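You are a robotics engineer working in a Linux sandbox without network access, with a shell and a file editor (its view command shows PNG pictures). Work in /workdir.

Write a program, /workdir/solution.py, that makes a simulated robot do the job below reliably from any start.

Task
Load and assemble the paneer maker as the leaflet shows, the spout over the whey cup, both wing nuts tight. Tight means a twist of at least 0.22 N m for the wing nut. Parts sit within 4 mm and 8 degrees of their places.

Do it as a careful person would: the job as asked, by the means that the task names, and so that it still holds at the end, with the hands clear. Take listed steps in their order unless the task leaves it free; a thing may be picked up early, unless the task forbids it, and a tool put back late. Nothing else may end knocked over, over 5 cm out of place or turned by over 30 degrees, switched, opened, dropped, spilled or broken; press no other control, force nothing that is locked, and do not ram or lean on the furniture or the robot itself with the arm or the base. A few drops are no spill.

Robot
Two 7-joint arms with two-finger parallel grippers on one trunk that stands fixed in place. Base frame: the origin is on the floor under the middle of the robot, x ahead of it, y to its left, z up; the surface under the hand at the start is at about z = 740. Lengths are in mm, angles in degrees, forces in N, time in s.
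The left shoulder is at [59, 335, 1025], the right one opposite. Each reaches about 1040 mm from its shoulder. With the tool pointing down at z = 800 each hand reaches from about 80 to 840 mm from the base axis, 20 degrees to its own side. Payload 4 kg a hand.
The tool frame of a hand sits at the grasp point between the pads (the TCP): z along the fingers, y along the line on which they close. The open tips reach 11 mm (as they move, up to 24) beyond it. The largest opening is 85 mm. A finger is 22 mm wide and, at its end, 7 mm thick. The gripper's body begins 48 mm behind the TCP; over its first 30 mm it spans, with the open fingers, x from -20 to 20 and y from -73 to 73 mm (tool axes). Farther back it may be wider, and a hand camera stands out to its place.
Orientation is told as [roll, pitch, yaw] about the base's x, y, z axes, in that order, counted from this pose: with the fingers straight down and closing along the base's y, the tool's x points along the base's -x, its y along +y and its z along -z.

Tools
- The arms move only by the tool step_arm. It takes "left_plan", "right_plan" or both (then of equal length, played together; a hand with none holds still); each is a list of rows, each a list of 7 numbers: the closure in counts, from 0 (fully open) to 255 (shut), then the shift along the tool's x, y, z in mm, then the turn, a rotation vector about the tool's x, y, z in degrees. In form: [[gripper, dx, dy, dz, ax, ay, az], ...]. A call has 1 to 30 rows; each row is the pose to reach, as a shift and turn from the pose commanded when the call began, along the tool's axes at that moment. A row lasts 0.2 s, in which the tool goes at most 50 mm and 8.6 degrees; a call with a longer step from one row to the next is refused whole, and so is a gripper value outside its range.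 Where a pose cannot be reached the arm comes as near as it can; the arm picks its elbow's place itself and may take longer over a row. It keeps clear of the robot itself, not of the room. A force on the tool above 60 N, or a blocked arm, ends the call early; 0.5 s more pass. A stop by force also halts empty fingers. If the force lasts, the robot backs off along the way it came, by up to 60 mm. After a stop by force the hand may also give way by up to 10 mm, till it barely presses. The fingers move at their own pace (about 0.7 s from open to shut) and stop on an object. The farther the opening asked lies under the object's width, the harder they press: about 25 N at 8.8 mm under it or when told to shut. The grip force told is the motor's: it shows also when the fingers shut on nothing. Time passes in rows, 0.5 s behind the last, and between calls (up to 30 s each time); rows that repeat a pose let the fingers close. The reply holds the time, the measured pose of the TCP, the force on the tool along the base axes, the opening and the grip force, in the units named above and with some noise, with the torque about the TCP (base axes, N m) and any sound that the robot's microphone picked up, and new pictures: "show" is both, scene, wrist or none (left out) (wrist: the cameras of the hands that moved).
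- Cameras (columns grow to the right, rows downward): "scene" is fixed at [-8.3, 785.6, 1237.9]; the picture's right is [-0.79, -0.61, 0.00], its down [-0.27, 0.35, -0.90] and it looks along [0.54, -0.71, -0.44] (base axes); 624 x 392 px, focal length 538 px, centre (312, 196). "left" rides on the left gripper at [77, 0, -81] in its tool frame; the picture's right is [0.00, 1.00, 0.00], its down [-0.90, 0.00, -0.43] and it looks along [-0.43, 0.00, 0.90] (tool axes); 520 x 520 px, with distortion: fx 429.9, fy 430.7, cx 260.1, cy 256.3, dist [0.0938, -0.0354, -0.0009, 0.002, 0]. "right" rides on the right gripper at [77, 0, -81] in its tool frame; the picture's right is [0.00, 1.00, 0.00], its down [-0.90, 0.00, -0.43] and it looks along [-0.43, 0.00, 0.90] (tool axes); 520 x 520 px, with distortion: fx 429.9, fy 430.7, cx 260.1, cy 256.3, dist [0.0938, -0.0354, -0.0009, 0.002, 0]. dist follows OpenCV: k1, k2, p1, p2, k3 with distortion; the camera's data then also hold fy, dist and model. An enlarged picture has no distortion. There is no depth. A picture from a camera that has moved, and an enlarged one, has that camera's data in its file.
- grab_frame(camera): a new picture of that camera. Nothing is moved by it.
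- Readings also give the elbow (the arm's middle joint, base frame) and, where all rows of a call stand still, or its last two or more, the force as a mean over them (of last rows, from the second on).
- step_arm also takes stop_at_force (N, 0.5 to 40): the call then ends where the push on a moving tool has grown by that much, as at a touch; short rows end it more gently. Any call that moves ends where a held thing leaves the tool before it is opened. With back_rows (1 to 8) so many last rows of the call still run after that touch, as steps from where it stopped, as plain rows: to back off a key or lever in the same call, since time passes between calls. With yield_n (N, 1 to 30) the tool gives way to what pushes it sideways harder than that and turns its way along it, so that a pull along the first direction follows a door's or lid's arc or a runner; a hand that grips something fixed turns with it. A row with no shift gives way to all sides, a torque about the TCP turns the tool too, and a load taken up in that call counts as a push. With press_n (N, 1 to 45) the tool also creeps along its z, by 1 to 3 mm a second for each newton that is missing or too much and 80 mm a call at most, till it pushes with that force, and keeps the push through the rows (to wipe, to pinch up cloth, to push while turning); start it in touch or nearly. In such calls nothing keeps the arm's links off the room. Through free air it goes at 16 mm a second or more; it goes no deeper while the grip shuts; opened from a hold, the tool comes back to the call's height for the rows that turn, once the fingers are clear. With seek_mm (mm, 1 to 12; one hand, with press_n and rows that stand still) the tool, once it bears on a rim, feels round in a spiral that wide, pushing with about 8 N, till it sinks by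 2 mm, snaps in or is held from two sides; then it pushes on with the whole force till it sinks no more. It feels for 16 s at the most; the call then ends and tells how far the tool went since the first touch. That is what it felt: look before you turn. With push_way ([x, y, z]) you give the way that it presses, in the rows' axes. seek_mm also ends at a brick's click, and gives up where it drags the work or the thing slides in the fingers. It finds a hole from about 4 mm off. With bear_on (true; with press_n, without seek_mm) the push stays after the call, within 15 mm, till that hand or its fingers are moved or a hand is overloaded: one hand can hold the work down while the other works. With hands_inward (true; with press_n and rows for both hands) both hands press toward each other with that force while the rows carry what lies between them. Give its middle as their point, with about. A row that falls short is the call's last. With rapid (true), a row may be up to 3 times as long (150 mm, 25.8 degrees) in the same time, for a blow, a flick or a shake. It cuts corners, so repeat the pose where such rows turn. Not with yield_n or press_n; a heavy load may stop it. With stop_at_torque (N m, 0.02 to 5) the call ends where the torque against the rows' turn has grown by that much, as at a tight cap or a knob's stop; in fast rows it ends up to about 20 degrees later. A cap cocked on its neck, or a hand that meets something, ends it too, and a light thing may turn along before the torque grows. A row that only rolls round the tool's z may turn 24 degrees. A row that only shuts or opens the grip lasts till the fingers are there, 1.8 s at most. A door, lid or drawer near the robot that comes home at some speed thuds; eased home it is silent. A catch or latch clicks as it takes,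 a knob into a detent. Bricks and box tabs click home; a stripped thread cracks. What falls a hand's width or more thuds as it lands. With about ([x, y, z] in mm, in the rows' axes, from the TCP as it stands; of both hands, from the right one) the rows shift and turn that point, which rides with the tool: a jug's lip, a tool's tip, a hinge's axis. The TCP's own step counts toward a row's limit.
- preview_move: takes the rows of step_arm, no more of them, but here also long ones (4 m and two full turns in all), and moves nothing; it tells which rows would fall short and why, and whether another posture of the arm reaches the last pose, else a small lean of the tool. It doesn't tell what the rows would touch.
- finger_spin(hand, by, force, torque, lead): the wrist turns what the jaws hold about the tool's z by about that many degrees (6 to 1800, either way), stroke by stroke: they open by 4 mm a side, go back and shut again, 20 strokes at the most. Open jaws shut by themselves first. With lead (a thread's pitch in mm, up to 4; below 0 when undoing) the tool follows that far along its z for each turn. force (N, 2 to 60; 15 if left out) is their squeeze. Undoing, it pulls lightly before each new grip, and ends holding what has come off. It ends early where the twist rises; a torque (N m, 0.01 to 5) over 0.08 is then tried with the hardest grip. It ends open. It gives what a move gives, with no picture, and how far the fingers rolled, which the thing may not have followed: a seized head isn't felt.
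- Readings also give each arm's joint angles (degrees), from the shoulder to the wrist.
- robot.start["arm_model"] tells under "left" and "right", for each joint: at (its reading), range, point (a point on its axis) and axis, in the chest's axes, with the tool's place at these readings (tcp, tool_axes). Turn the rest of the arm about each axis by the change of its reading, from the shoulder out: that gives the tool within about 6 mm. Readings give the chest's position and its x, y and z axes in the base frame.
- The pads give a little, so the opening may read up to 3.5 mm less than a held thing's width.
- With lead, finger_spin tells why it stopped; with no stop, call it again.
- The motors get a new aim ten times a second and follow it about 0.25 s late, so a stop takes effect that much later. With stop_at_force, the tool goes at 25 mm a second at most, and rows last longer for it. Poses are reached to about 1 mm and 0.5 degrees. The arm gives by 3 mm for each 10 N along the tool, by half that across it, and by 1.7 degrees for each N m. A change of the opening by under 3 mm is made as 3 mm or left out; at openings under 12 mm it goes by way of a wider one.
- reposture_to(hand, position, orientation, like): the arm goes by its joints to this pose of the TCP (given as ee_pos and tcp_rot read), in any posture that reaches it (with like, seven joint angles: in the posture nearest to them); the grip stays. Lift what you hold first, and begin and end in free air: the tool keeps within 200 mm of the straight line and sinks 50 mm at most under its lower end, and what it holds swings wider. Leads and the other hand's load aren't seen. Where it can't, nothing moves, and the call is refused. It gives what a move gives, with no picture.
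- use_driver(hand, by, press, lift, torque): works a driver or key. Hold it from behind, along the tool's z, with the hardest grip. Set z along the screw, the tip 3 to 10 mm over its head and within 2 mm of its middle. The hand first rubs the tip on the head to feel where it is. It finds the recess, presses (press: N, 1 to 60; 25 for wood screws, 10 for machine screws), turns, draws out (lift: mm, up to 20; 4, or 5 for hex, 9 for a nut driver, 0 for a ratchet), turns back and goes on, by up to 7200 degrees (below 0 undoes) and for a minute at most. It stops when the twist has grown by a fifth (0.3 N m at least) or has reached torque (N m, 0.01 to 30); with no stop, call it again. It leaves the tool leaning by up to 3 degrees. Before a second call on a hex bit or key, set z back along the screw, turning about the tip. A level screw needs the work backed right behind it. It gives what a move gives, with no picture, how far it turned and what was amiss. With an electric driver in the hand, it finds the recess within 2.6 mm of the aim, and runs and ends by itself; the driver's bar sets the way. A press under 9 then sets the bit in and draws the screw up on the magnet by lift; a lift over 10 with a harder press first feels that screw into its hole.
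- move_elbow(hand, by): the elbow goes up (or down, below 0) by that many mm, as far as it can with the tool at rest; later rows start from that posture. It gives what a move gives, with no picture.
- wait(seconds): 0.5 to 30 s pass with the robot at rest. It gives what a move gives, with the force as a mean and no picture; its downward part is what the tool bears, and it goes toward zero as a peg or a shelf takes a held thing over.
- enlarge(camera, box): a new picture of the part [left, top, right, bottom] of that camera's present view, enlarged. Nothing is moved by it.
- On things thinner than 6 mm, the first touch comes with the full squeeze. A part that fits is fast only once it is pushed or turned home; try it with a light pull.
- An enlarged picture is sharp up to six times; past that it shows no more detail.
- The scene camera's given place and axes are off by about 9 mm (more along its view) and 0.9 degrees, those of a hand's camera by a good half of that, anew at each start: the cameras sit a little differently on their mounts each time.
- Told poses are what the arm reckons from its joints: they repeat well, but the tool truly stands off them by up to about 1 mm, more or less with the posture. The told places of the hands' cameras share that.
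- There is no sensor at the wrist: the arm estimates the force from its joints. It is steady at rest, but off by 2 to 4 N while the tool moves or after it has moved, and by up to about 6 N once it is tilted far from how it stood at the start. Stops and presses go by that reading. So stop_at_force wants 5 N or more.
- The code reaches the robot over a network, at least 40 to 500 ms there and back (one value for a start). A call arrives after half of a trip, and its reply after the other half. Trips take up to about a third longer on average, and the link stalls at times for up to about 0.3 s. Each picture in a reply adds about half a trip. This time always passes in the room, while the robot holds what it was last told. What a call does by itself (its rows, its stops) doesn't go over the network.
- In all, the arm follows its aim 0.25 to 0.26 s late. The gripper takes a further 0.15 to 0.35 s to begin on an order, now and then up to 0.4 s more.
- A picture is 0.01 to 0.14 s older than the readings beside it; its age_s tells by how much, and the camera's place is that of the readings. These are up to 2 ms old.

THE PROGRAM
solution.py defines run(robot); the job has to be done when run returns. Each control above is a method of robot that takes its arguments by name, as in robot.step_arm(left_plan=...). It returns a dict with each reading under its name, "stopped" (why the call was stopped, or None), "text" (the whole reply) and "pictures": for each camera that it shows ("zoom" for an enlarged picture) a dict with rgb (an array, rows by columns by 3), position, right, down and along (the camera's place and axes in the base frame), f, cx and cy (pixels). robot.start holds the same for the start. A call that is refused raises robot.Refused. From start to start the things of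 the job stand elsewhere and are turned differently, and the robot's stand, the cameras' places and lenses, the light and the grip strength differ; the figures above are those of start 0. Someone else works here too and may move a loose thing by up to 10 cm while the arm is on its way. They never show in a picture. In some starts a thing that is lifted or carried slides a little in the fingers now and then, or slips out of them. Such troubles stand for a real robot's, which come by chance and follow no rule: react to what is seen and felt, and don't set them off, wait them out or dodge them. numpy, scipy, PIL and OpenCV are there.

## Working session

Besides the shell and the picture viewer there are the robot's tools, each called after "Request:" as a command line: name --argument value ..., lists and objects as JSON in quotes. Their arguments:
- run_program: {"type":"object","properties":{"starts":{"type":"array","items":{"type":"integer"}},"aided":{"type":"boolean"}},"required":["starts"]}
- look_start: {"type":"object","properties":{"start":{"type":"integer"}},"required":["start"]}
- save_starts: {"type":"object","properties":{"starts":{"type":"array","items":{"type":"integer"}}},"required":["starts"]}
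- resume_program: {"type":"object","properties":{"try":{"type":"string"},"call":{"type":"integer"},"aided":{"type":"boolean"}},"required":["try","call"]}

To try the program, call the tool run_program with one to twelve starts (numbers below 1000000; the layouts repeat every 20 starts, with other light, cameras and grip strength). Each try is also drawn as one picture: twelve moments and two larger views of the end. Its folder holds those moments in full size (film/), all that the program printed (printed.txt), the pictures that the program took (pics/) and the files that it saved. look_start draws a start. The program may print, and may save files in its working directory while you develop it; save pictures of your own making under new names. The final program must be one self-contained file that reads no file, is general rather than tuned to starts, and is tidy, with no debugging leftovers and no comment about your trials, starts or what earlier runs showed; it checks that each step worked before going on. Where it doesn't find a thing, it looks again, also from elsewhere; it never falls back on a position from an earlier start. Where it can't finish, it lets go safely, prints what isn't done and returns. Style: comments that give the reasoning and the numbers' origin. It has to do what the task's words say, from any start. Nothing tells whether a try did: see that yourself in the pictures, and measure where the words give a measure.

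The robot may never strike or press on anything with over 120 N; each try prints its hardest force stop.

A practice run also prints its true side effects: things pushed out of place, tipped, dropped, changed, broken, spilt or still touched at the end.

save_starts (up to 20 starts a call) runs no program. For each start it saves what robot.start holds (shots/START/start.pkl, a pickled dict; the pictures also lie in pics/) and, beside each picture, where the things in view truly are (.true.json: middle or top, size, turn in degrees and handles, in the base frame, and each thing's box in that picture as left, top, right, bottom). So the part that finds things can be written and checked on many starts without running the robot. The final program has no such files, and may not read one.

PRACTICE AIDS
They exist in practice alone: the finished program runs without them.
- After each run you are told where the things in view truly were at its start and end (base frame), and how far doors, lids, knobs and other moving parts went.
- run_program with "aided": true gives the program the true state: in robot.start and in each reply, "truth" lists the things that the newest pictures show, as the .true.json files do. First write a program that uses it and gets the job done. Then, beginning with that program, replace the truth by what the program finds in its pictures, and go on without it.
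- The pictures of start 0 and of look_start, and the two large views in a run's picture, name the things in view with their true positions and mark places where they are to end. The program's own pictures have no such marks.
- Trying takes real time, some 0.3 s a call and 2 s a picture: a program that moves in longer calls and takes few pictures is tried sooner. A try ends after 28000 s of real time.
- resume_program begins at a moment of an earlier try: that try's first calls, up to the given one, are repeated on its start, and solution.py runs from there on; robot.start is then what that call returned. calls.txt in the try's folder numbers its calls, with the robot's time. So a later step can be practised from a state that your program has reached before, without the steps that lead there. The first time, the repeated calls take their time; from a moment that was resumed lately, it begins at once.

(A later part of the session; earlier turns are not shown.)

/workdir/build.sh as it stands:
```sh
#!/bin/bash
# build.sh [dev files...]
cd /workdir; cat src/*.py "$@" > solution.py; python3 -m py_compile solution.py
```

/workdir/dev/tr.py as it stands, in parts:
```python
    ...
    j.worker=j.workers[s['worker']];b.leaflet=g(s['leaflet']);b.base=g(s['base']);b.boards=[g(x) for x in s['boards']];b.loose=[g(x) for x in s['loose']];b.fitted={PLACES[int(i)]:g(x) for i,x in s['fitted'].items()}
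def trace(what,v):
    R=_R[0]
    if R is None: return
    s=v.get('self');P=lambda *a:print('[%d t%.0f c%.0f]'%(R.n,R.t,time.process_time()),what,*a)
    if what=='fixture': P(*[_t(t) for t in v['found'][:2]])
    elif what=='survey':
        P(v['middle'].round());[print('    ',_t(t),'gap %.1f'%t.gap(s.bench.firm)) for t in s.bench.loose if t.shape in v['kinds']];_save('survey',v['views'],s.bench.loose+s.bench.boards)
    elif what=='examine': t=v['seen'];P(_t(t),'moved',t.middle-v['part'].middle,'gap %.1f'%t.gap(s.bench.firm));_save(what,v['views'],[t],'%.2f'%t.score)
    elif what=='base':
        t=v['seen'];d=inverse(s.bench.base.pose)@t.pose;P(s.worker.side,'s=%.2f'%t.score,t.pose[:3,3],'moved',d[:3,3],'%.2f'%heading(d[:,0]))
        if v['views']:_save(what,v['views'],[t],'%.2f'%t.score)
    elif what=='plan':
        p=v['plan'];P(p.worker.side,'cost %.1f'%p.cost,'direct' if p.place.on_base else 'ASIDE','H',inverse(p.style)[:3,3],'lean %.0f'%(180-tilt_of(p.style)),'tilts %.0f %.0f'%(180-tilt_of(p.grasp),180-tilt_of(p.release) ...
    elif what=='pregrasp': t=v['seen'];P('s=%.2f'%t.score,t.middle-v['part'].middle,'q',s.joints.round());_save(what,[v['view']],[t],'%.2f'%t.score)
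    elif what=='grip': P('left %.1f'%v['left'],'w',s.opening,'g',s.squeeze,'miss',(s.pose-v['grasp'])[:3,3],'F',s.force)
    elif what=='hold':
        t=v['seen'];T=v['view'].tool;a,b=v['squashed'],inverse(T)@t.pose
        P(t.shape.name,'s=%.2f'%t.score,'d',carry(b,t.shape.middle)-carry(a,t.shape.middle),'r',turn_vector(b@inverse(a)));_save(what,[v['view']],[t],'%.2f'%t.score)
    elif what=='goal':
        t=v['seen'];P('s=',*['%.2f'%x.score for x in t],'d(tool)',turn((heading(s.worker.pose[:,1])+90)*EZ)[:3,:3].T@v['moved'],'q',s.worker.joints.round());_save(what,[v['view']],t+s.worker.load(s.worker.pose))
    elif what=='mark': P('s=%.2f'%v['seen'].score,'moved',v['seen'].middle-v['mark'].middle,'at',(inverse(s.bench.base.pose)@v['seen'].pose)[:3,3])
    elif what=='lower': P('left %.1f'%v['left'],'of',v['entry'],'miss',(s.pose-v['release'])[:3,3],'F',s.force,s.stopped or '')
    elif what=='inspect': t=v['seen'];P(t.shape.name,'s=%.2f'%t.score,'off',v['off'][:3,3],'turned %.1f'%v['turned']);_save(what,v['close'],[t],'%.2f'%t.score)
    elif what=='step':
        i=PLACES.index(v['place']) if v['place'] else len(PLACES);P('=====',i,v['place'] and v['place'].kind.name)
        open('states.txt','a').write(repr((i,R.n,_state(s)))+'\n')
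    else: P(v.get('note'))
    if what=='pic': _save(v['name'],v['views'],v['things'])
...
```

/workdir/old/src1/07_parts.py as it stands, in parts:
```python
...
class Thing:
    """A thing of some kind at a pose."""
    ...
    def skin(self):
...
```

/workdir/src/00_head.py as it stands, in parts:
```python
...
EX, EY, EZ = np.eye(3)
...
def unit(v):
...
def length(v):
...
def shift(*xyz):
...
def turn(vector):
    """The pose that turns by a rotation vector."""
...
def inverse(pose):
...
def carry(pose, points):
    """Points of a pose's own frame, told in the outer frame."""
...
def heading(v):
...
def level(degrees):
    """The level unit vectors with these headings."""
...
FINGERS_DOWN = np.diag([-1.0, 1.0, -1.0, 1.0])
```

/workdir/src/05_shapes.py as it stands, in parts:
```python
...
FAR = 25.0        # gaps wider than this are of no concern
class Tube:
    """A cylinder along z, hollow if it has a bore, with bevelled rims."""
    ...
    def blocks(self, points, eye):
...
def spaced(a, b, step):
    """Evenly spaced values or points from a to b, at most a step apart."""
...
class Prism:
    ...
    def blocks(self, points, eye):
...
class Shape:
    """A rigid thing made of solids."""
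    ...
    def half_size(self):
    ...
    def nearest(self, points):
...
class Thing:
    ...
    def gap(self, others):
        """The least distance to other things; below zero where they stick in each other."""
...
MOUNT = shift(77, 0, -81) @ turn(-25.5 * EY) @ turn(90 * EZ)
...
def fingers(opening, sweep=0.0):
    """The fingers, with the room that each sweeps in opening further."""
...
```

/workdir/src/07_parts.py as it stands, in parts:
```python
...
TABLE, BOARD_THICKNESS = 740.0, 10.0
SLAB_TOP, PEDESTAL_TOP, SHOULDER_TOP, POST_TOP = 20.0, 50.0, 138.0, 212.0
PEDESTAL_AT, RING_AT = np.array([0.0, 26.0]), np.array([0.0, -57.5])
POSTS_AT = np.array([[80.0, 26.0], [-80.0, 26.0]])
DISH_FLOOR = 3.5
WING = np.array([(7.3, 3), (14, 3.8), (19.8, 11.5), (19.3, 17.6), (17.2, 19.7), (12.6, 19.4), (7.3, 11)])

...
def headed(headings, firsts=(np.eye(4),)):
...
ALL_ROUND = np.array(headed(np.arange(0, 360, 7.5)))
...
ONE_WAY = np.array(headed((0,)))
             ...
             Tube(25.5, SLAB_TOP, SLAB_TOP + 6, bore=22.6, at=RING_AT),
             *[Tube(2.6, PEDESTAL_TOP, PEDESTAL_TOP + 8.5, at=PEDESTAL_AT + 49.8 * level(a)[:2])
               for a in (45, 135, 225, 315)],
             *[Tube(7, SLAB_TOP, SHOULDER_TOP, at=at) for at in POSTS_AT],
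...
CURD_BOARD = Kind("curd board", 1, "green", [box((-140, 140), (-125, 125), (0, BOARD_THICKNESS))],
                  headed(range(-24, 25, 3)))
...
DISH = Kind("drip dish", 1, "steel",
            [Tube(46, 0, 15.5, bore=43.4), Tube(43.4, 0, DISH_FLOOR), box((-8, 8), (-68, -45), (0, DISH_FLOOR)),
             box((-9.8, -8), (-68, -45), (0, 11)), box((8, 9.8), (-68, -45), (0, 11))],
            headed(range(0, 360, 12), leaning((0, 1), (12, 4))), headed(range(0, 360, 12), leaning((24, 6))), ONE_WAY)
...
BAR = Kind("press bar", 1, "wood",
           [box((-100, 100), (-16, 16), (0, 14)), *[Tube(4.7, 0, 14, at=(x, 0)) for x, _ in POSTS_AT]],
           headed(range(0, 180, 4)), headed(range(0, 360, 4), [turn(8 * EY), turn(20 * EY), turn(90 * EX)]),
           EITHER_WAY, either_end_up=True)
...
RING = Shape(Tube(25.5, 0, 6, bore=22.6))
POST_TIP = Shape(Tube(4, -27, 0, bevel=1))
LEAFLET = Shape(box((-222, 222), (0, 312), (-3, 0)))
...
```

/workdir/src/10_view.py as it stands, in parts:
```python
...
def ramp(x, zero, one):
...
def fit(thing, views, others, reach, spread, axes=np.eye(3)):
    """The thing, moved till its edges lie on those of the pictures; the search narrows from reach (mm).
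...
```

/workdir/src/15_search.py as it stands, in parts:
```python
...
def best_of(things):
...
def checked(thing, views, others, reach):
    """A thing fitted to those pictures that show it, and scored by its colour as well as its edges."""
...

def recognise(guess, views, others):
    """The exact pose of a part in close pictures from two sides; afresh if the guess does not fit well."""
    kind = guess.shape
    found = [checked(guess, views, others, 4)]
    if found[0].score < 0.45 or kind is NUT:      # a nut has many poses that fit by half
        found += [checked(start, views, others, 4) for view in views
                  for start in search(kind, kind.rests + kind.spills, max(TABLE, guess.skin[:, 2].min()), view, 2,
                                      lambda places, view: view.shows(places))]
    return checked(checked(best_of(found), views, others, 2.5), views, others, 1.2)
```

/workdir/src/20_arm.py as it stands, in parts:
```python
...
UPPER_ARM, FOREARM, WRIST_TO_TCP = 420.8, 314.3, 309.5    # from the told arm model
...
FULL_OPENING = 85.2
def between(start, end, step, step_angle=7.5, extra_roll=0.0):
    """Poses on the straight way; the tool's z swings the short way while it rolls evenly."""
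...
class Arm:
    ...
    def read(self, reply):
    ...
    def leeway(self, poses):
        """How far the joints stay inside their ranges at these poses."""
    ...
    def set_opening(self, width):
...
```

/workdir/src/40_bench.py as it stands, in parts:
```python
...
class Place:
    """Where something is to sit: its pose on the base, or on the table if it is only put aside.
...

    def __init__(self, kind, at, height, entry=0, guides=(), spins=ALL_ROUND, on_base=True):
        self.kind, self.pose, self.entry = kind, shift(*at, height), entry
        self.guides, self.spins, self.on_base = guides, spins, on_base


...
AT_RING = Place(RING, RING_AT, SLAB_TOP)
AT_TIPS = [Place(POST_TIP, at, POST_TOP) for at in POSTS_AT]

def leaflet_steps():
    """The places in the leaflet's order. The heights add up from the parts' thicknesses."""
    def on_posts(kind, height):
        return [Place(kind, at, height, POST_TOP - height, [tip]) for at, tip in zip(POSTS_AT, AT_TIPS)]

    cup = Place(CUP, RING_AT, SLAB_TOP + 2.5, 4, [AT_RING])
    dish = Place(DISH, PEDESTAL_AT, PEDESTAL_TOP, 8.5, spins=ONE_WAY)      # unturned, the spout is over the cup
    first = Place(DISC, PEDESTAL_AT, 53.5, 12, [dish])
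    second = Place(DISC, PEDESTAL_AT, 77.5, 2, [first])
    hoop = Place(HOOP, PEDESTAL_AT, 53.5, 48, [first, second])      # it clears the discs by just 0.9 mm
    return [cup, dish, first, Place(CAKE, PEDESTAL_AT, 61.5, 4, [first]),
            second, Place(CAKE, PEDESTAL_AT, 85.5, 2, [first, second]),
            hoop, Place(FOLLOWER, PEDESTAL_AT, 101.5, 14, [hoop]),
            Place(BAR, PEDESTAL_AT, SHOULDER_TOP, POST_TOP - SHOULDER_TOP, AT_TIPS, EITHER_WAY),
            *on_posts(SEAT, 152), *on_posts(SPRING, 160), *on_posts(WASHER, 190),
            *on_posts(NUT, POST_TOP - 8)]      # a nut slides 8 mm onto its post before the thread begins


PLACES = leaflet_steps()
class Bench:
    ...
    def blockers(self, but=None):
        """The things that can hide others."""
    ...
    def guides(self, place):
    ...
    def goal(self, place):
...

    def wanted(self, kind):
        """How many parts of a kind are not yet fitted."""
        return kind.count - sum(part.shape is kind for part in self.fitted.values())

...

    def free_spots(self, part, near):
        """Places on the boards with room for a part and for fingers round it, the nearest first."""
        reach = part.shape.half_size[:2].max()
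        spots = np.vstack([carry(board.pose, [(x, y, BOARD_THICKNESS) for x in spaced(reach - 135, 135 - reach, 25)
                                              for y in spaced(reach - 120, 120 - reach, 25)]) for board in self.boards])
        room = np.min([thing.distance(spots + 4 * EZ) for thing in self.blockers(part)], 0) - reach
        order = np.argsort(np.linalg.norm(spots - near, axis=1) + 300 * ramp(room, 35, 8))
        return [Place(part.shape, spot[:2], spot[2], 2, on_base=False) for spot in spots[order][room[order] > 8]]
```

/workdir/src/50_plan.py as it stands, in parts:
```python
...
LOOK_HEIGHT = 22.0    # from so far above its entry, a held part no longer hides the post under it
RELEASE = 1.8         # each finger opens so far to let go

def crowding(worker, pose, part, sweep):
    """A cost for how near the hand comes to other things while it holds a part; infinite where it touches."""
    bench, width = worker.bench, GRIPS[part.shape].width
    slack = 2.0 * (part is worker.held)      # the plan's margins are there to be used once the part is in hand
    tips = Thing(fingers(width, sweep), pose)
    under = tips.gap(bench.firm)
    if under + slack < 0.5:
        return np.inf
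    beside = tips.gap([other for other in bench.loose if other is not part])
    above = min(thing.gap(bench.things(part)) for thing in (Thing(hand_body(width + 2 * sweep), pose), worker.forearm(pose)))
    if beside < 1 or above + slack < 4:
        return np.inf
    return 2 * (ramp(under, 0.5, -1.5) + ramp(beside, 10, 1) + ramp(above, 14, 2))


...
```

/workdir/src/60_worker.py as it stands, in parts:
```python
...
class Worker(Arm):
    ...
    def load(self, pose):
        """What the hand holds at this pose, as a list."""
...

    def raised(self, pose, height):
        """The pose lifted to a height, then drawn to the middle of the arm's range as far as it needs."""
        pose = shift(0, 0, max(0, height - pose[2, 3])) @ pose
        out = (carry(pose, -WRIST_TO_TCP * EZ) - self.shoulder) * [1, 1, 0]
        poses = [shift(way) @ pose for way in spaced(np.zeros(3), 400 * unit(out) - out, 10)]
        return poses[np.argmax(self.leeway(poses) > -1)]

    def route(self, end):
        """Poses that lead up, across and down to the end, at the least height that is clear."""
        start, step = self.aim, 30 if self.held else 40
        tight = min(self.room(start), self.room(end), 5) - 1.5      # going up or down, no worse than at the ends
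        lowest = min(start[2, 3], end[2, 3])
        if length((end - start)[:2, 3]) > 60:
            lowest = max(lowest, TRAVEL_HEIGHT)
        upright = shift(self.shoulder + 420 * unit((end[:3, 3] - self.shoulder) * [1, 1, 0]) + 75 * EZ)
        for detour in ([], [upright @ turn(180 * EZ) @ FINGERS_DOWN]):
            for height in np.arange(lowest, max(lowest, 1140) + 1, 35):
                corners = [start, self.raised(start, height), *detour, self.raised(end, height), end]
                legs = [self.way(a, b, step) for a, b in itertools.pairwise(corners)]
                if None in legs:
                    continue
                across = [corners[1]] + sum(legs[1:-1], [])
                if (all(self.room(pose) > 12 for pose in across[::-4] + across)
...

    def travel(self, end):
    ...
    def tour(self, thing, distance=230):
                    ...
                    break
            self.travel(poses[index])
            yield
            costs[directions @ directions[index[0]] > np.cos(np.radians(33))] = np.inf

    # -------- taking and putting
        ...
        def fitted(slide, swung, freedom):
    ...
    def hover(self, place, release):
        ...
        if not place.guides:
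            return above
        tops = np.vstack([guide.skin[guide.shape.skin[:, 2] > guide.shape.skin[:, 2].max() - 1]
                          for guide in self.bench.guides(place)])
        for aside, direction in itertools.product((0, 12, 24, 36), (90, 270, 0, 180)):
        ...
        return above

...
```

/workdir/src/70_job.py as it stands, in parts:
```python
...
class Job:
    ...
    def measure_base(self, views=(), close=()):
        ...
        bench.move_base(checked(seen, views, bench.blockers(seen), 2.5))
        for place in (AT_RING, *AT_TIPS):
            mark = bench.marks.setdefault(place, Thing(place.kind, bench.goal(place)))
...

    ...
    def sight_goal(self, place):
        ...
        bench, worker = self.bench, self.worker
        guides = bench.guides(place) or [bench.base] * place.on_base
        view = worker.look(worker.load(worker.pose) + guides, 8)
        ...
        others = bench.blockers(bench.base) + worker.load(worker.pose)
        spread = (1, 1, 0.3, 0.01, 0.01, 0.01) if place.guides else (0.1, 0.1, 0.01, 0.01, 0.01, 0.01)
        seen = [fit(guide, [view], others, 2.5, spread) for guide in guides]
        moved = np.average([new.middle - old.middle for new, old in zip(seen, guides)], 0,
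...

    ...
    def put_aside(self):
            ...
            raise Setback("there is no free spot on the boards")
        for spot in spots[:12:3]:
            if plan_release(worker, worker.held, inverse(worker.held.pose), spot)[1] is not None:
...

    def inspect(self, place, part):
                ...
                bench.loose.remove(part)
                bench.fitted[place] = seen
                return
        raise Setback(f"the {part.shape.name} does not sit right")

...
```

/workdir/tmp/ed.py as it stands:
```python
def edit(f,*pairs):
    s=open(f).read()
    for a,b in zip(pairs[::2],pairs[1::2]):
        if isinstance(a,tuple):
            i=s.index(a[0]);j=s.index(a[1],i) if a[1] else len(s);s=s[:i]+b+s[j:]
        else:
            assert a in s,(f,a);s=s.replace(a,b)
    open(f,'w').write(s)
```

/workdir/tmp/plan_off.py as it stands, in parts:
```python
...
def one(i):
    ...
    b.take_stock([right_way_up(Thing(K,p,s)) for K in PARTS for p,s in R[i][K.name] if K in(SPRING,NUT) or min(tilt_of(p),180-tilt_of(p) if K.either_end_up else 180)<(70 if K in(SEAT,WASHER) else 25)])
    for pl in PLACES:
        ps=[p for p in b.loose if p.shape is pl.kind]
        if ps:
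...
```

```bash
cd /workdir && export OMP_NUM_THREADS=1 OPENBLAS_NUM_THREADS=1 && python3 - <<'E'
exec(open('tmp/ed.py').read())
edit('src/07_parts.py',
'np.array([0.0, 26.0]), np.array([0.0, -57.5])','np.array([0.0, 25.0]), np.array([0.0, -58.0])',
'[[80.0, 26.0], [-80.0, 26.0]]','[[80.0, 25.0], [-80.0, 25.0]]',
'DISH_FLOOR = 3.5\n','PINS_AT = 49.8 * level([45, 135, 225, 315])[:, :2]      # round the dish\nDISH_FLOOR = 3.5\n',
'''at=PEDESTAL_AT + 49.8 * level(a)[:2])
               for a in (45, 135, 225, 315)],''','at=PEDESTAL_AT + at) for at in PINS_AT],',
'POST_TIP = ','PINS = Shape(*[Tube(2.6, 0, 8.5, at=at) for at in PINS_AT])\nSPOUT = Shape(*DISH.solids[2:])\nPOST_TIP = ')
edit('src/15_search.py',
'def recognise(','''def spout_checked(dish, views, others):
    """The dish, turned till its spout fits: the rims fit at any heading, and outweigh it."""
    poses = dish.pose @ np.array(headed(range(0, 360, 4)))
    spout = best_of(fit(Thing(SPOUT, pose), views, others, 3, (3, 0.5, 0.5, 0.5, 0.5, 3), pose[:3, :3]) for pose in poses)
    turned = heading(carry(inverse(dish.pose), spout.middle)) - heading(SPOUT.middle)
    return Thing(DISH, dish.pose @ turn(turned * EZ), dish.score * ramp(spout.score, 0.1, 0.2))


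def recognise(''',
'''    return checked(checked(best_of(found), views, others, 2.5), views, others, 1.2)
''','''    seen = checked(checked(best_of(found), views, others, 2.5), views, others, 1.2)
    return spout_checked(seen, views, others) if kind is DISH else seen
''')
edit('src/40_bench.py',
'AT_TIPS = [','AT_PINS = Place(PINS, PEDESTAL_AT, PEDESTAL_TOP)\nAT_TIPS = [',
'8.5, spins=ONE_WAY) ','8.5, [AT_PINS], ONE_WAY) ',
('    def free_spots',None),'''    def free_spots(self, part, near):
        """Places on the boards with room round a part: the roomy ones first, and of those the nearest."""
        kind = part.shape
        x, y = CURD_BOARD.half_size[:2] - 5 - (kind.half_size[1::-1] if kind is BAR else kind.radius)
        spots = [Place(kind, (0, 0), 0, 2, spins=kind.twins if kind is BAR else ALL_ROUND,
                       frame=board.pose @ shift(*at, BOARD_THICKNESS) @ turn(90 * EZ))
                 for board in self.boards for at in itertools.product(spaced(-x, x, 30), spaced(-y, y, 30))]
        room = {spot: Thing(kind, spot.pose).gap(self.blockers(part)) for spot in spots}
        return sorted((spot for spot in spots if room[spot] > 8),
                      key=lambda spot: length(spot.pose[:3, 3] - near) + 300 * ramp(room[spot], FAR, 8))
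''',
'spins=ALL_ROUND, on_base=True):','spins=ALL_ROUND, frame=None):',
'''guides, spins, on_base
''','''guides, spins, frame is None
        if not self.on_base:
            self.pose = frame @ self.pose
''',
'''    def wanted(self, kind):''','''    def count_as_fitted(self, place, part):
        """A fitted part lies flat on what is under it, so only its place in plan view is taken from pictures."""
        pose = shift(*part.pose[:2, 3], self.goal(place)[2, 3]) @ turn(heading(part.pose[:, 0]) * EZ)
        self.fitted[place] = Thing(part.shape, shift((part.middle - carry(pose, part.shape.middle)) * [1, 1, 0]) @ pose, part.score)

    def wanted(self, kind):''')
edit('src/50_plan.py','RELEASE = 1.8 ','RELEASE = 1.5 ','if under + slack < 0.5:','if under + slack < 0.4:','ramp(under, 0.5, -1.5)','ramp(under, 0.4, -1.6)')
edit('src/60_worker.py',
('    def raised','    def route'),'''    def easy_pose(self, near, height):
        """An upright pose in the middle of the joints' ranges, in the direction of a point."""
        out = heading(near - self.shoulder)
        return shift(*(self.shoulder + 420 * level(out))[:2], height) @ turn((out + 180) * EZ) @ FINGERS_DOWN

    def raised(self, pose, height):
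        """The pose lifted to a height, then drawn to the middle of the joints' ranges as far as it needs."""
        pose = shift(0, 0, max(0, height - pose[2, 3])) @ pose
        poses = [pose] + between(pose, self.easy_pose(carry(pose, -WRIST_TO_TCP * EZ), pose[2, 3]), 10, 4)
        return poses[np.argmax(self.leeway(poses) > -1)]

''',
'''        upright = shift(self.shoulder + 420 * unit((end[:3, 3] - self.shoulder) * [1, 1, 0]) + 75 * EZ)
        for detour in ([], [upright @ turn(180 * EZ) @ FINGERS_DOWN]):''','''        for detour in ([], [self.easy_pose(end[:3, 3], 1100)]):''',
'''            self.travel(poses[index])
            yield''','''            self.travel(poses[index])
            if not self.held:
                self.set_opening(FULL_OPENING)      # out of the picture
            yield''',
('        tops = np.vstack','        return above\n\n    def lined'),'''        tops = [guide.skin[guide.shape.skin[:, 2] > guide.shape.skin[:, 2].max() - 1] for guide in self.bench.guides(place)]
        for aside, direction in itertools.product((0, 12, 24, 36), (90, 270, 0, 180)):
            pose = shift(aside * level(heading(release[:3, 1]) + direction)) @ above
            screens = *self.load(pose), Thing(fingers(round(self.opening)), pose)
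            hidden = min(np.any([screen.blocks(top, (pose @ MOUNT)[:3, 3]) for screen in screens], 0).mean() for top in tops)
            if hidden < (0.1 if place.guides[0] in AT_TIPS else 0.6) and self.leeway(pose)[0] > -3 and self.room(pose) > 5:
                return pose
''')
edit('src/70_job.py',
'(AT_RING, *AT_TIPS)','(AT_RING, AT_PINS, *AT_TIPS)',
'guides = bench.guides(place) or [bench.base] * place.on_base','guides = bench.guides(place)',
'''        spread = (1, 1, 0.3, 0.01, 0.01, 0.01) if place.guides else (0.1, 0.1, 0.01, 0.01, 0.01, 0.01)
''','','others, 2.5, spread)','others, 2.5, (1, 1, 0.3, 0.01, 0.01, 0.01))',
'for spot in spots[:12:3]:','for spot in spots:',
'bench.fitted[place] = seen\n                return','bench.count_as_fitted(place, seen)\n                return')
E
python3 tmp/t3.py | sed 's/np.float64//g'; python3 tmp/plan_off.py 0 4; ./build.sh dev/rec.py dev/tr.py
```

```text
start [ 32.21  27.61   0.   123.24  22.39  24.64 154.73] 25.0 end [605.54  64.87 821.06] [34.56 54.45  0.   62.77 -3.62 53.26 18.87] 8.896738432163765
890 [25.0, (-10.2), (8.9)] []
960 [25.0, (22.3), (8.9)] []
1030 [25.0, 25.0, (8.9)] []
1100 [25.0, 25.0, (8.9)] []
33
start [ 44.79  25.96   0.    53.87  17.88  81.91 -44.38] 25.0 end [ 478.54 -277.78  799.32] [  7.11  35.42   0.   110.11  -0.    34.48  82.72] 11.999999999031274
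890 [25.0, 25.0, (12.0)] []
960 [25.0, 25.0, (12.0)] []
1030 [25.0, 25.0, (12.0)] []
1100 [25.0, 25.0, (12.0)] []multiprocessing.pool.RemoteTraceback: 
"""
Traceback (most recent call last):
  File "/workdir/tmp/plan_off.py", line 33, in one
    b.fitted[pl]=Thing(pl.kind,b.goal(pl))
                               ~~~~~~^^^^
  File "<string>", line 1097, in goal
  File "<string>", line 1090, in guides
KeyError: <__main__.Place object at 0x7fe9582a06e0>
"""

The above exception was the direct cause of the following exception:

Traceback (most recent call last):
  File "/workdir/tmp/plan_off.py", line 36, in <module>
    with mp.get_context('fork').Pool(2) as p: p.map(one,list(map(int,sys.argv[1:])),1)
                                              ~~~~~^^^^^^^^^^^^^^^^^^^^^^^^^^^^^^^^^^^
KeyError: <__main__.Place object at 0x7fe958877f50>
```

```bash
cd /workdir && export OMP_NUM_THREADS=1 OPENBLAS_NUM_THREADS=1 && python3 - <<'E'
exec(open('tmp/ed.py').read())
edit('tmp/plan_off.py',"    for pl in PLACES:\n","    b.marks={p:Thing(p.kind,b.goal(p)) for p in(AT_RING,AT_PINS,*AT_TIPS)}\n    for pl in PLACES:\n")
edit('dev/tr.py',"def trace(what,v):","    b.marks={p:Thing(p.kind,b.goal(p)) for p in(AT_RING,AT_PINS,*AT_TIPS)}\ndef trace(what,v):")
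E
python3 tmp/plan_off.py 0 4; ./build.sh dev/rec.py dev/tr.py
```

```text
0 - dish:L0.7<0/2s disc:L0.8<0/2s curd:L0.4<0/4s disc:L0.1<0/1s curd:L0.4<10/0s hoop:L0.0<0/0s foll:L0.1<0/0s bar:R0.1<0/0s seat:R1.1<0/0s seat:R6.3<45/1s spri:R1.2<10/0s spri:R1.0<0/0s wash:R0.4<10/0s wash:R0.4<10/0s nut:R7.8<60/1s nut:R15.4<90/1s
4 cup:R0.1<0/0s dish:L2.6<20/3s disc:L1.6<10/2s curd:L2.7<10/1s disc:L0.0<0/0s curd:L0.4<10/0s hoop:L0.3<10/0s foll:L0.0<0/0s bar:R6.7<20/1s seat:L2.6<10/1s seat:R1.3<10/1s spri:L1.6<10/1s spri:R1.2<10/1s wash:R3.8<30/2s thick washer:FAIL(13)/30s nut:R7.2<60/1s nut:R0.8<0/0s
```

Request:
run_program --starts '[0,3,14,4]' --aided true

```text
start 0: the program ran to its end; ended at 1367 s after 617 calls; force stops 0; side effects: pp seat0 is still touched; picture: runs/020_start0/film.png
truly, at the start (base frame, mm): paneer maker base middle [468.0, 32.0, 846.0], turned 169.0 degrees; drip dish middle [606.0, 411.0, 759.0], turned -40.0 degrees; whey cup middle [344.0, -166.0, 762.0], turned 71.0 degrees; drain disc middle [378.0, 370.0, 754.0], turned 103.0 degrees; cake of curd middle [474.0, 343.0, 758.0], turned -72.0 degrees; drain disc middle [474.0, 450.0, 754.0], turned -84.0 degrees; cake of curd middle [369.0, 218.0, 758.0], turned 9.0 degrees; cheese hoop middle [561.0, 238.0, 781.0], turned 23.0 degrees; follower middle [451.0, 232.0, 768.0], turned 13.0 degrees; press bar middle [580.0, -236.0, 757.0], turned -76.0 degrees; spring seat middle [319.0, -354.0, 750.0], turned 89.0 degrees; press spring middle [399.0, -175.0, 765.0], turned 130.0 degrees; thick washer middle [477.0, -172.0, 752.0], turned 149.0 degrees; spring seat middle [464.0, -231.0, 754.0], turned -19.0 degrees; press spring middle [512.0, -289.0, 765.0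], turned 164.0 degrees; thick washer middle [510.0, -348.0, 752.0], turned -173.0 degrees
truly, at the end (base frame, mm): paneer maker base middle [468.0, 32.0, 846.0], turned 169.0 degrees; drip dish middle [466.0, 19.0, 798.0], turned 169.0 degrees; whey cup middle [478.0, 89.0, 774.0], turned 80.0 degrees; drain disc middle [464.0, 8.0, 798.0], turned 141.0 degrees; cake of curd middle [464.0, 9.0, 834.0], turned -120.0 degrees; cake of curd middle [464.0, 8.0, 810.0], turned -36.0 degrees; cheese hoop middle [464.0, 9.0, 825.0], turned -6.0 degrees; follower middle [465.0, 8.0, 860.0], turned -10.0 degrees; press bar middle [463.0, 7.0, 886.0], turned -11.0 degrees; spring seat middle [346.0, -381.0, 868.0], turned 45.0 degrees; press spring middle [399.0, -175.0, 765.0], turned 130.0 degrees; thick washer middle [477.0, -172.0, 752.0], turned 149.0 degrees; spring seat middle [385.0, 22.0, 897.0], turned 16.0 degrees; press spring middle [512.0, -289.0, 765.0], turned 164.0 degrees; thick washer middle [510.0, -348.0, 752.0], turned -173.0 degrees; wing nut middle [332.0, -301.0, 758.0], turned -135.0 degrees
11 retries; Not finished: the spring seat could not be fitted.

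start 3: the program ran to its end; ended at 245 s after 123 calls; force stops 0; side effects: none; picture: runs/020_start3/film.png
truly, at the start (base frame, mm): paneer maker base middle [562.0, -78.0, 846.0], turned -75.0 degrees; drip dish middle [698.0, 312.0, 758.0], turned -9.0 degrees; whey cup middle [553.0, -334.0, 762.0], turned 123.0 degrees; drain disc middle [479.0, 109.0, 753.0], turned -138.0 degrees; cake of curd middle [556.0, 335.0, 758.0], turned 175.0 degrees; drain disc middle [486.0, 202.0, 754.0], turned -45.0 degrees; cake of curd middle [462.0, 337.0, 754.0], turned -29.0 degrees; cheese hoop middle [731.0, 141.0, 781.0], turned -9.0 degrees; follower middle [567.0, 129.0, 768.0], turned 90.0 degrees; press bar middle [712.0, -360.0, 757.0], turned -90.0 degrees; spring seat middle [555.0, -276.0, 754.0], turned 162.0 degrees; press spring middle [468.0, -374.0, 755.0], turned 5.0 degrees; thick washer middle [631.0, -305.0, 752.0], turned 29.0 degrees; press spring middle [460.0, -440.0, 755.0], turned 101.0 degrees; wing nut middle [457.0, -331.0, 750.0], turned 91.0 degrees; wing nut middle [563.0, -429.0, 758.0], turned -73.0 degrees
truly, at the end (base frame, mm): paneer maker base middle [562.0, -78.0, 846.0], turned -75.0 degrees; drip dish middle [698.0, 312.0, 758.0], turned -9.0 degrees; whey cup middle [611.0, -413.0, 762.0], turned 124.0 degrees; drain disc middle [479.0, 109.0, 753.0], turned -138.0 degrees; cake of curd middle [556.0, 335.0, 758.0], turned 175.0 degrees; drain disc middle [486.0, 202.0, 754.0], turned -45.0 degrees; cake of curd middle [462.0, 337.0, 754.0], turned -29.0 degrees; cheese hoop middle [731.0, 141.0, 781.0], turned -9.0 degrees; follower middle [567.0, 129.0, 768.0], turned 90.0 degrees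; press bar middle [712.0, -360.0, 757.0], turned -90.0 degrees; spring seat middle [555.0, -276.0, 754.0], turned 162.0 degrees; press spring middle [468.0, -374.0, 755.0], turned 5.0 degrees; thick washer middle [631.0, -305.0, 752.0], turned 29.0 degrees; spring seat middle [762.0, -412.0, 751.0], turned 150.0 degrees; press spring middle [460.0, -440.0, 755.0], turned 101.0 degrees; thick washer middle [658.0, -379.0, 752.0], turned 159.0 degrees
8 retries; Not finished: the whey cup could not be fitted.

start 14: the program ran to its end; ended at 916 s after 493 calls; force stops 0; side effects: pp bar is still touched; picture: runs/020_start14/film.png
truly, at the start (base frame, mm): paneer maker base middle [577.0, 16.0, 846.0], turned 149.0 degrees; drip dish middle [703.0, 452.0, 755.0], turned 149.0 degrees; whey cup middle [413.0, -170.0, 758.0], turned 108.0 degrees; drain disc middle [571.0, 212.0, 754.0], turned -56.0 degrees; cake of curd middle [537.0, 424.0, 758.0], turned 33.0 degrees; drain disc middle [469.0, 346.0, 754.0], turned -101.0 degrees; cake of curd middle [547.0, 331.0, 758.0], turned -101.0 degrees; cheese hoop middle [684.0, 272.0, 781.0], turned 110.0 degrees; follower middle [458.0, 229.0, 768.0], turned -106.0 degrees; press bar middle [662.0, -260.0, 757.0], turned -90.0 degrees; spring seat middle [520.0, -166.0, 754.0], turned 149.0 degrees; press spring middle [412.0, -291.0, 755.0], turned -131.0 degrees; thick washer middle [413.0, -235.0, 742.0], turned 34.0 degrees; spring seat middle [545.0, -232.0, 754.0], turned -23.0 degrees; press spring middle [615.0, -194.0, 765.0], turned -86.0 degrees; thick washer middle [713.0, -180.0, 749.0], turned 93.0 degrees
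truly, at the end (base frame, mm): paneer maker base middle [577.0, 16.0, 846.0], turned 149.0 degrees; drip dish middle [571.0, 5.0, 798.0], turned 148.0 degrees; whey cup middle [607.0, 66.0, 774.0], turned -82.0 degrees; drain disc middle [566.0, -4.0, 822.0], turned -100.0 degrees; cake of curd middle [565.0, -4.0, 834.0], turned -48.0 degrees; drain disc middle [565.0, -4.0, 798.0], turned -82.0 degrees; cake of curd middle [565.0, -4.0, 810.0], turned -86.0 degrees; cheese hoop middle [565.0, -3.0, 825.0], turned 53.0 degrees; follower middle [566.0, -3.0, 860.0], turned -147.0 degrees; press bar middle [499.0, 68.0, 1151.0], turned -85.0 degrees; spring seat middle [520.0, -166.0, 754.0], turned 149.0 degrees; press spring middle [412.0, -291.0, 755.0], turned -131.0 degrees; thick washer middle [413.0, -235.0, 742.0], turned 34.0 degrees; spring seat middle [545.0, -232.0, 754.0], turned -23.0 degrees; press spring middle [615.0, -194.0, 765.0], turned -86.0 degrees; wing nut middle [580.0, -355.0, 758.0], turned -2.0 degrees
8 retries; Not finished: the press bar could not be fitted.

start 4: the program ran to its end; ended at 241 s after 107 calls; force stops 0; side effects: none; picture: runs/020_start4/film.png
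truly, at the start (base frame, mm): paneer maker base middle [645.0, 73.0, 846.0], turned -1.0 degrees; drip dish middle [815.0, 496.0, 758.0], turned -8.0 degrees; whey cup middle [638.0, -278.0, 762.0], turned -171.0 degrees; drain disc middle [773.0, 246.0, 751.0], turned -45.0 degrees; cake of curd middle [669.0, 465.0, 758.0], turned -90.0 degrees; drain disc middle [557.0, 375.0, 754.0], turned -94.0 degrees; cake of curd middle [533.0, 247.0, 754.0], turned 24.0 degrees; cheese hoop middle [756.0, 379.0, 781.0], turned -113.0 degrees; follower middle [591.0, 486.0, 768.0], turned -142.0 degrees; press bar middle [798.0, -241.0, 757.0], turned 86.0 degrees; spring seat middle [724.0, -266.0, 754.0], turned -55.0 degrees; press spring middle [567.0, -125.0, 765.0], turned -90.0 degrees; thick washer middle [567.0, -248.0, 752.0], turned -132.0 degrees; spring seat middle [701.0, -173.0, 754.0], turned 167.0 degrees; press spring middle [539.0, -162.0, 765.0], turned 102.0 degrees; thick washer middle [701.0, -120.0, 752.0], turned 91.0 degrees
truly, at the end (base frame, mm): paneer maker base middle [645.0, 73.0, 846.0], turned -1.0 degrees; drip dish middle [815.0, 496.0, 758.0], turned -8.0 degrees; whey cup middle [638.0, -278.0, 762.0], turned -171.0 degrees; drain disc middle [773.0, 246.0, 751.0], turned -45.0 degrees; cake of curd middle [669.0, 465.0, 758.0], turned -90.0 degrees; drain disc middle [557.0, 375.0, 754.0], turned -94.0 degrees; cake of curd middle [533.0, 247.0, 754.0], turned 24.0 degrees; cheese hoop middle [756.0, 379.0, 781.0], turned -113.0 degrees; follower middle [591.0, 486.0, 768.0], turned -142.0 degrees; press bar middle [798.0, -241.0, 757.0], turned 86.0 degrees; spring seat middle [724.0, -266.0, 754.0], turned -55.0 degrees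; press spring middle [567.0, -125.0, 765.0], turned -90.0 degrees; thick washer middle [567.0, -248.0, 752.0], turned -132.0 degrees; spring seat middle [701.0, -173.0, 754.0], turned 167.0 degrees; press spring middle [539.0, -162.0, 765.0], turned 102.0 degrees; thick washer middle [701.0, -120.0, 752.0], turned 91.0 degrees
8 retries; Not finished: the whey cup could not be fitted.
```

```bash
cd /workdir; f(){ grep -A$3 "===== $2" runs/020_start$1/out.txt | grep -v "] mark" | cut -c1-140; echo; }; f 3 0 26; f 4 0 16; f 14 8 30; f 0 10 40; grep -h Trying runs/020_start0/out.txt
```

```text
[71 t173 c35] step ===== 0 whey cup
[75 t192 c36] base right s=0.50 [563.55 -77.96 740.  ] moved [ 0.2  0.3 -0. ] -0.12
[79 t198 c36] examine whey cup s=0.61 [ 553.5 -334.2  760.9] tilt 0 moved [-0.48  0.32 -0.41] gap -1.4
[79 t198 c36] plan right cost 0.1 direct H [-0.   0.  32.8] lean 0 tilts 0 0 sweep 6.0
[82 t201 c36] pregrasp s=0.01 [-0.32  0.36  0.  ] q [-2. 40. -2. 94.  2. 46.  0.]
Trying again: the whey cup is no longer where it was.
[87 t207 c37] examine whey cup s=0.00 [ 565.4 -289.4  770.5] tilt 46 moved [11.94 44.76  9.6 ] gap -2.8
Trying again: the whey cup is not where it seemed to be.
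[99 t213 c41] survey [ 554. -334.  761.]
     whey cup s=0.48 [ 611.7 -413.7  761.1] tilt 179 gap -1.6
[103 t223 c41] examine whey cup s=0.67 [ 611.2 -413.2  761.7] tilt 180 moved [-0.5   0.45  0.57] gap -0.7
Trying again: there is no way to take the whey cup.
[107 t228 c42] examine whey cup s=0.66 [ 611.2 -413.1  761.4] tilt 180 moved [ 0.04  0.1  -0.29] gap -1.0
Trying again: there is no way to take the whey cup.
[111 t232 c42] examine whey cup s=0.66 [ 610.9 -413.2  761.2] tilt 176 moved [-0.32 -0.04 -0.17] gap -2.4
Trying again: there is no way to take the whey cup.
[115 t237 c42] examine whey cup s=0.76 [ 611.7 -412.9  762. ] tilt 179 moved [0.8  0.3  0.72] gap -0.5
Trying again: there is no way to take the whey cup.
[119 t241 c43] examine whey cup s=0.71 [ 611.6 -412.9  761.8] tilt 180 moved [-0.05 -0.09 -0.11] gap -0.6
Trying again: there is no way to take the whey cup.
[123 t245 c43] examine whey cup s=0.71 [ 611.5 -413.   761.8] tilt 180 moved [-0.12 -0.08 -0.  ] gap -0.5
Trying again: there is no way to take the whey cup.
Not finished: the whey cup could not be fitted.

[71 t171 c30] step ===== 0 whey cup
[75 t192 c31] base right s=0.58 [645.27  72.66 740.  ] moved [-2.68  0.02 -0.  ] 0.00
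[79 t200 c31] examine whey cup s=0.71 [ 638.1 -278.   762.2] tilt 180 moved [ 3.18 -0.73 -2.53] gap -0.1
Trying again: there is no way to take the whey cup.
[83 t206 c32] examine whey cup s=0.70 [ 638.3 -277.9  762.6] tilt 180 moved [0.23 0.16 0.37] gap 0.3
Trying again: there is no way to take the whey cup.
[87 t212 c32] examine whey cup s=0.65 [ 638.2 -278.1  762.1] tilt 180 moved [-0.09 -0.24 -0.44] gap -0.1
Trying again: there is no way to take the whey cup.
[91 t218 c32] examine whey cup s=0.70 [ 638.2 -278.2  762.2] tilt 180 moved [ 0.03 -0.07  0.09] gap -0.1
Trying again: there is no way to take the whey cup.
[95 t224 c33] examine whey cup s=0.69 [ 638.3 -278.3  762.4] tilt 180 moved [ 0.11 -0.15  0.2 ] gap 0.1
Trying again: there is no way to take the whey cup.
[99 t229 c33] examine whey cup s=0.66 [ 638.4 -278.3  762.1] tilt 180 moved [ 0.04 -0.02 -0.37] gap -0.3

[269 t528 c59] step ===== 8 press bar
[274 t538 c60] base right s=0.48 [577.88  17.28 740.  ] moved [-0.52 -0.93 -0.  ] 0.01
[278 t544 c60] examine press bar s=0.72 [ 662.5 -258.8  755.8] tilt 0 moved [0.29 0.64 0.1 ] gap -1.3
[278 t544 c61] plan right cost 0.1 direct H [-0.    0.   25.33] lean 0 tilts 0 0 sweep 6.0
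[281 t550 c61] pregrasp s=0.73 [-0.3  -0.43  0.01] q [-11.  59. -41.  67.  37.  66.  61.]
[283 t555 c61] grip left 0.0 w 32.0 g 33.5 miss [-0.3   0.05 -0.1 ] F [-1.3  1.5  0.8]
[287 t563 c61] hold press bar s=0.67 d [-0.49 -0.1   0.35] r [-0.02  0.07 -0.05]
[287 t563 c61] goal s= 0.00 0.00 d(tool) [0. 0. 0.] q [ 28.  42. -18.  56.  11.  84. -73.]
[291 t568 c61] base right s=0.26 [577.31  17.15 740.  ] moved [0.43 0.41 0.  ] 0.01
[293 t572 c61] hold press bar s=0.70 d [-0.03 -0.02  0.06] r [-0.03 -0.05 -0.03]
[293 t572 c61] goal s= 0.00 0.00 d(tool) [0. 0. 0.] q [ 27.  42. -19.  55.  12.  85. -74.]
[301 t584 c67] base right s=0.14 [793.17 756.38 740.  ] moved [ 195.27 -744.93    0.  ] 30.58
Trying again: the base is nowhere to be seen.
[303 t592 c67] hold press bar s=0.70 d [0.16 0.08 0.33] r [ 0.03  0.48 -0.02]
[305 t595 c67] lower left 0.0 of 2 miss [ 0.32 -0.78  1.05] F [0.2 0.4 0.2] 
[312 t604 c68] examine press bar s=0.66 [ 658.1 -240.8  755.5] tilt 0 moved [ 0.11 -0.85 -2.5 ] gap -1.8
[312 t604 c68] plan right cost 0.1 direct H [-0.    0.   25.33] lean 0 tilts 0 0 sweep 6.0
[315 t610 c68] pregrasp s=0.75 [-0.06 -0.37  0.01] q [ -9.  59. -39.  66.  36.  67.  60.]
[317 t614 c68] grip left 0.0 w 32.0 g 32.0 miss [-0.04 -0.2   0.52] F [-0.2  1.2  0. ]
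[321 t623 c69] hold press bar s=0.72 d [ 0.44 -0.17  0.01] r [-0.02 -0.07 -0.06]
[321 t623 c69] goal s= 0.00 0.00 d(tool) [0. 0. 0.] q [ 29.  42. -16.  55.  10.  84. -73.]
[325 t628 c69] base right s=0.25 [577.3   17.15 740.  ] moved [ 0.  0. -0.] -0.03
[327 t631 c69] hold press bar s=0.70 d [0.02 0.01 0.03] r [-0.02  0.06 -0.  ]
[327 t631 c69] goal s= 0.00 0.00 d(tool) [0. 0. 0.] q [ 28.  42. -18.  55.  12.  84. -74.]
[331 t636 c69] base right s=0.26 [577.38  17.06 740.  ] moved [-0.12  0.04  0.  ] -0.00

[513 t1158 c69] step ===== 10 spring seat
[525 t1169 c73] survey [469.  31. 846.]
     spring seat s=0.45 [271.9 -75.1 758.9] tilt 89 gap 5.9
[529 t1184 c73] examine spring seat s=0.15 [259.5 -81.4 762.8] tilt 90 moved [-12.38  -6.33   3.89] gap 9.8
Trying again: the spring seat is not where it seemed to be.
[541 t1194 c77] survey [272. -75. 759.]
     spring seat s=0.21 [250.9 -83.4 760.1] tilt 90 gap 7.1
[545 t1208 c78] examine spring seat s=0.12 [255.1 -65.6 760.4] tilt 59 moved [ 4.19 17.76  0.27] gap 7.2
Trying again: the spring seat is not where it seemed to be.
[557 t1218 c82] survey [251. -83. 760.]
     spring seat s=0.19 [259.7 -58.  759.4] tilt 94 gap 6.2
[561 t1234 c82] examine spring seat s=0.25 [249.9 -42.3 741.2] tilt 89 moved [ -9.76  15.74 -18.24] gap -11.8
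Trying again: there is no way to take the spring seat.
[565 t1248 c90] examine spring seat s=0.16 [240.6 -42.2 757.3] tilt 75 moved [-9.36  0.05 16.11] gap 3.7
Trying again: the spring seat is not where it seemed to be.
[577 t1258 c94] survey [250. -42. 741.]
     spring seat s=0.19 [ 172.7 -245.9  759.2] tilt 62 gap 5.8
[581 t1272 c94] examine spring seat s=0.24 [ 169.2 -215.   766.7] tilt 63 moved [-3.51 30.88  7.51] gap 13.3
[581 t1272 c95] plan right cost 7.2 direct H [-10.89   0.    25.19] lean 45 tilts 40 45 sweep 6.0
[585 t1286 c95] pregrasp s=0.02 [-1.64  0.17  0.  ] q [-13.  37.  -6. 135. -23.  46. -89.]
Trying again: the spring seat is no longer where it was.
[591 t1304 c96] examine spring seat s=0.11 [ 182.8 -230.7  765.9] tilt 77 moved [ 13.6  -15.68  -0.77] gap 12.4
Trying again: the spring seat is not where it seemed to be.
[604 t1324 c99] survey [ 169. -215.  767.]
     spring seat s=0.44 [ 319.2 -355.1  748.5] tilt 29 gap -1.3
[608 t1337 c100] examine spring seat s=0.68 [ 319.2 -354.5  748.9] tilt 31 moved [0.04 0.58 0.34] gap -1.3
[608 t1337 c102] plan right cost 7.7 direct H [-10.89   0.    25.19] lean 45 tilts 24 45 sweep 6.0
[611 t1345 c102] pregrasp s=0.70 [ 0.18  0.46 -0.01] q [-164.  -62.  -99.  124.  -58.   89. -109.]
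[613 t1352 c102] grip left 0.0 w 24.0 g 20.5 miss [-0.23  0.19  0.61] F [-2.7  1.   3.4]
Trying again: the arm stopped on its way: it fell short.
Trying again: the arm stopped on its way: it fell short.
Not finished: the spring seat could not be fitted.

Trying again: the press bar does not go into its place.
Trying again: the base is nowhere to be seen.
Trying again: the press bar does not go into its place.
Trying again: the spring seat is not where it seemed to be.
Trying again: the spring seat is not where it seemed to be.
Trying again: there is no way to take the spring seat.
Trying again: the spring seat is not where it seemed to be.
Trying again: the spring seat is no longer where it was.
Trying again: the spring seat is not where it seemed to be.
Trying again: the arm stopped on its way: it fell short.
Trying again: the arm stopped on its way: it fell short.
```

```bash
cd /workdir && grep -A200 "===== 8" runs/020_start0/out.txt | grep -v "] mark\|] base\|hold press" | sed -n '/===== 10/q;p' | grep -v "s= 0.00 0.00" | cut -c1-140 | tail -22; grep -A12 "] survey" runs/020_start0/out.txt | sed -n 9,22p; ls runs/020_start0/*survey.jpg; python3 - <<'E'
import cv2,numpy as np
L=lambda f:cv2.imread('runs/020_start'+f)
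r=lambda f:(lambda i:cv2.resize(i,None,fx=400/i.shape[0],fy=400/i.shape[0],interpolation=cv2.INTER_AREA))(L(f))
s=r('0/d0525_survey.jpg')
cv2.imwrite('/workdir/tmp/m.png',np.vstack([np.hstack([r('14/d0287_goal.jpg'),r('4/d0079_examine.jpg')]),np.hstack([s[:,:400],r('0/d0529_examine.jpg')])]))
E
```

```text
[454 t1025 c66] examine press bar s=0.65 [ 587.4 -240.4  756.4] tilt 0 moved [ 0.09 -0.45 -0.45] gap -0.7
[454 t1025 c66] plan right cost 0.1 direct H [-0.    0.   25.33] lean 0 tilts 0 0 sweep 6.0
[457 t1030 c66] pregrasp s=0.62 [0.4  0.31 0.  ] q [ -3.  46. -21.  85.  19.  52.  65.]
[459 t1036 c66] grip left 0.0 w 32.0 g 24.1 miss [0.54 0.03 0.02] F [-0.4  0.2  0.9]
[462 t1043 c66] goal s= 0.44 0.53 d(tool) [ 0.64  0.15 -0.02] q [ 37.  29.  -2.  76.   1.  74. -49.]
[464 t1051 c66] lower left 45.6 of 74.0 miss [ 0.07  0.41 45.91] F [-0.3 -0.4  2.2] stopped in row 22 (right hand): the force on the tool ch
[467 t1056 c67] goal s= 0.34 0.48 d(tool) [ 0.58  0.37 -0.03] q [ 37.  29.  -1.  77.   1.  74. -50.]
[469 t1064 c67] lower left 45.3 of 74.0 miss [-0.09 -0.01 45.55] F [-0.1 -0.9  1.2] stopped in row 23 (right hand): the force on the tool ch
[472 t1068 c67] goal s= 0.35 0.50 d(tool) [ 0.87  0.62 -0.04] q [ 37.  29.  -2.  76.   1.  75. -49.]
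[474 t1074 c67] lower left 72.2 of 74.0 miss [ 0.11 -0.23 72.54] F [-0.8  1.9  4.1] stopped in row 8 (right hand): the force on the tool cha
[477 t1077 c67] goal s= 0.47 0.51 d(tool) [ 0.49 -0.03 -0.02] q [ 37.  29.  -1.  76.   1.  75. -49.]
[480 t1091 c67] lower left 0.0 of 74.0 miss [ 0.34 -0.2   0.31] F [-1.7  1.1  0.7] 
[489 t1105 c67] inspect press bar s=0.69 off [ 0.03  0.72 -0.07] turned 0.6
[489 t1105 c67] step ===== 9 spring seat
[493 t1114 c68] examine spring seat s=0.83 [ 464.5 -231.7  753.3] tilt 3 moved [-0.    0.06  0.41] gap -1.3
[493 t1114 c68] plan right cost 0.9 direct H [-0.    0.   25.31] lean 0 tilts 3 0 sweep 6.0
[496 t1120 c68] pregrasp s=0.62 [-0.07  0.5  -0.02] q [ 11.  34.  -7. 110.  10.  38.  -3.]
[498 t1127 c68] grip left 0.0 w 26.0 g 25.1 miss [-0.57  0.18  0.21] F [2.4 2.5 0.4]
[501 t1133 c68] hold spring seat s=0.61 d [-0.35 -0.04  0.62] r [ 0.26  1.92 -0.02]
[501 t1133 c68] goal s= 0.68 d(tool) [0.02 0.28 0.08] q [ 33.  26. -22.  84.  10.  72.   1.]
[504 t1145 c68] lower left 0.0 of 60.0 miss [ 0.41 -0.24  0.48] F [ 0.7 -0.5  1.9] 
[513 t1158 c69] inspect spring seat s=0.62 off [-0.65  0.29  0.18] turned 2.0
[71 t204 c31] survey [ 467. -260.  751.]
     thick washer s=0.67 [ 477.8 -172.8  751.1] tilt 5 gap -2.3
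     spring seat s=0.66 [ 464.5 -231.8  752.9] tilt 2 gap -1.6
     thick washer s=0.58 [ 510.2 -349.1  749.9] tilt 13 gap -5.0
     press bar s=0.57 [ 580.3 -236.9  756.6] tilt 3 gap -1.3
     whey cup s=0.50 [ 344.3 -166.3  761.6] tilt 1 gap -0.9
     press spring s=0.47 [ 513.7 -292.2  761.9] tilt 11 gap -4.6
     press spring s=0.43 [ 399.4 -177.6  760.9] tilt 9 gap -4.9
     wing nut s=0.42 [ 367.4 -259.3  756.5] tilt 88 gap -1.5
     wing nut s=0.39 [ 330.7 -303.5  757. ] tilt 89 gap -0.8
[71 t204 c31] step ===== 0 whey cup
[75 t227 c31] base right s=0.54 [468.36  31.84 739.99] moved [-1.29 -0.63 -0.01] -0.07
[75 t227 c31] mark s=0.76 moved [-0.27 -0.22 -0.43] at [  0.22 -57.73  19.57]
--
runs/020_start0/d0058_survey.jpg
runs/020_start0/d0071_survey.jpg
runs/020_start0/d0525_survey.jpg
runs/020_start0/d0541_survey.jpg
runs/020_start0/d0557_survey.jpg
runs/020_start0/d0577_survey.jpg
runs/020_start0/d0604_survey.jpg
```

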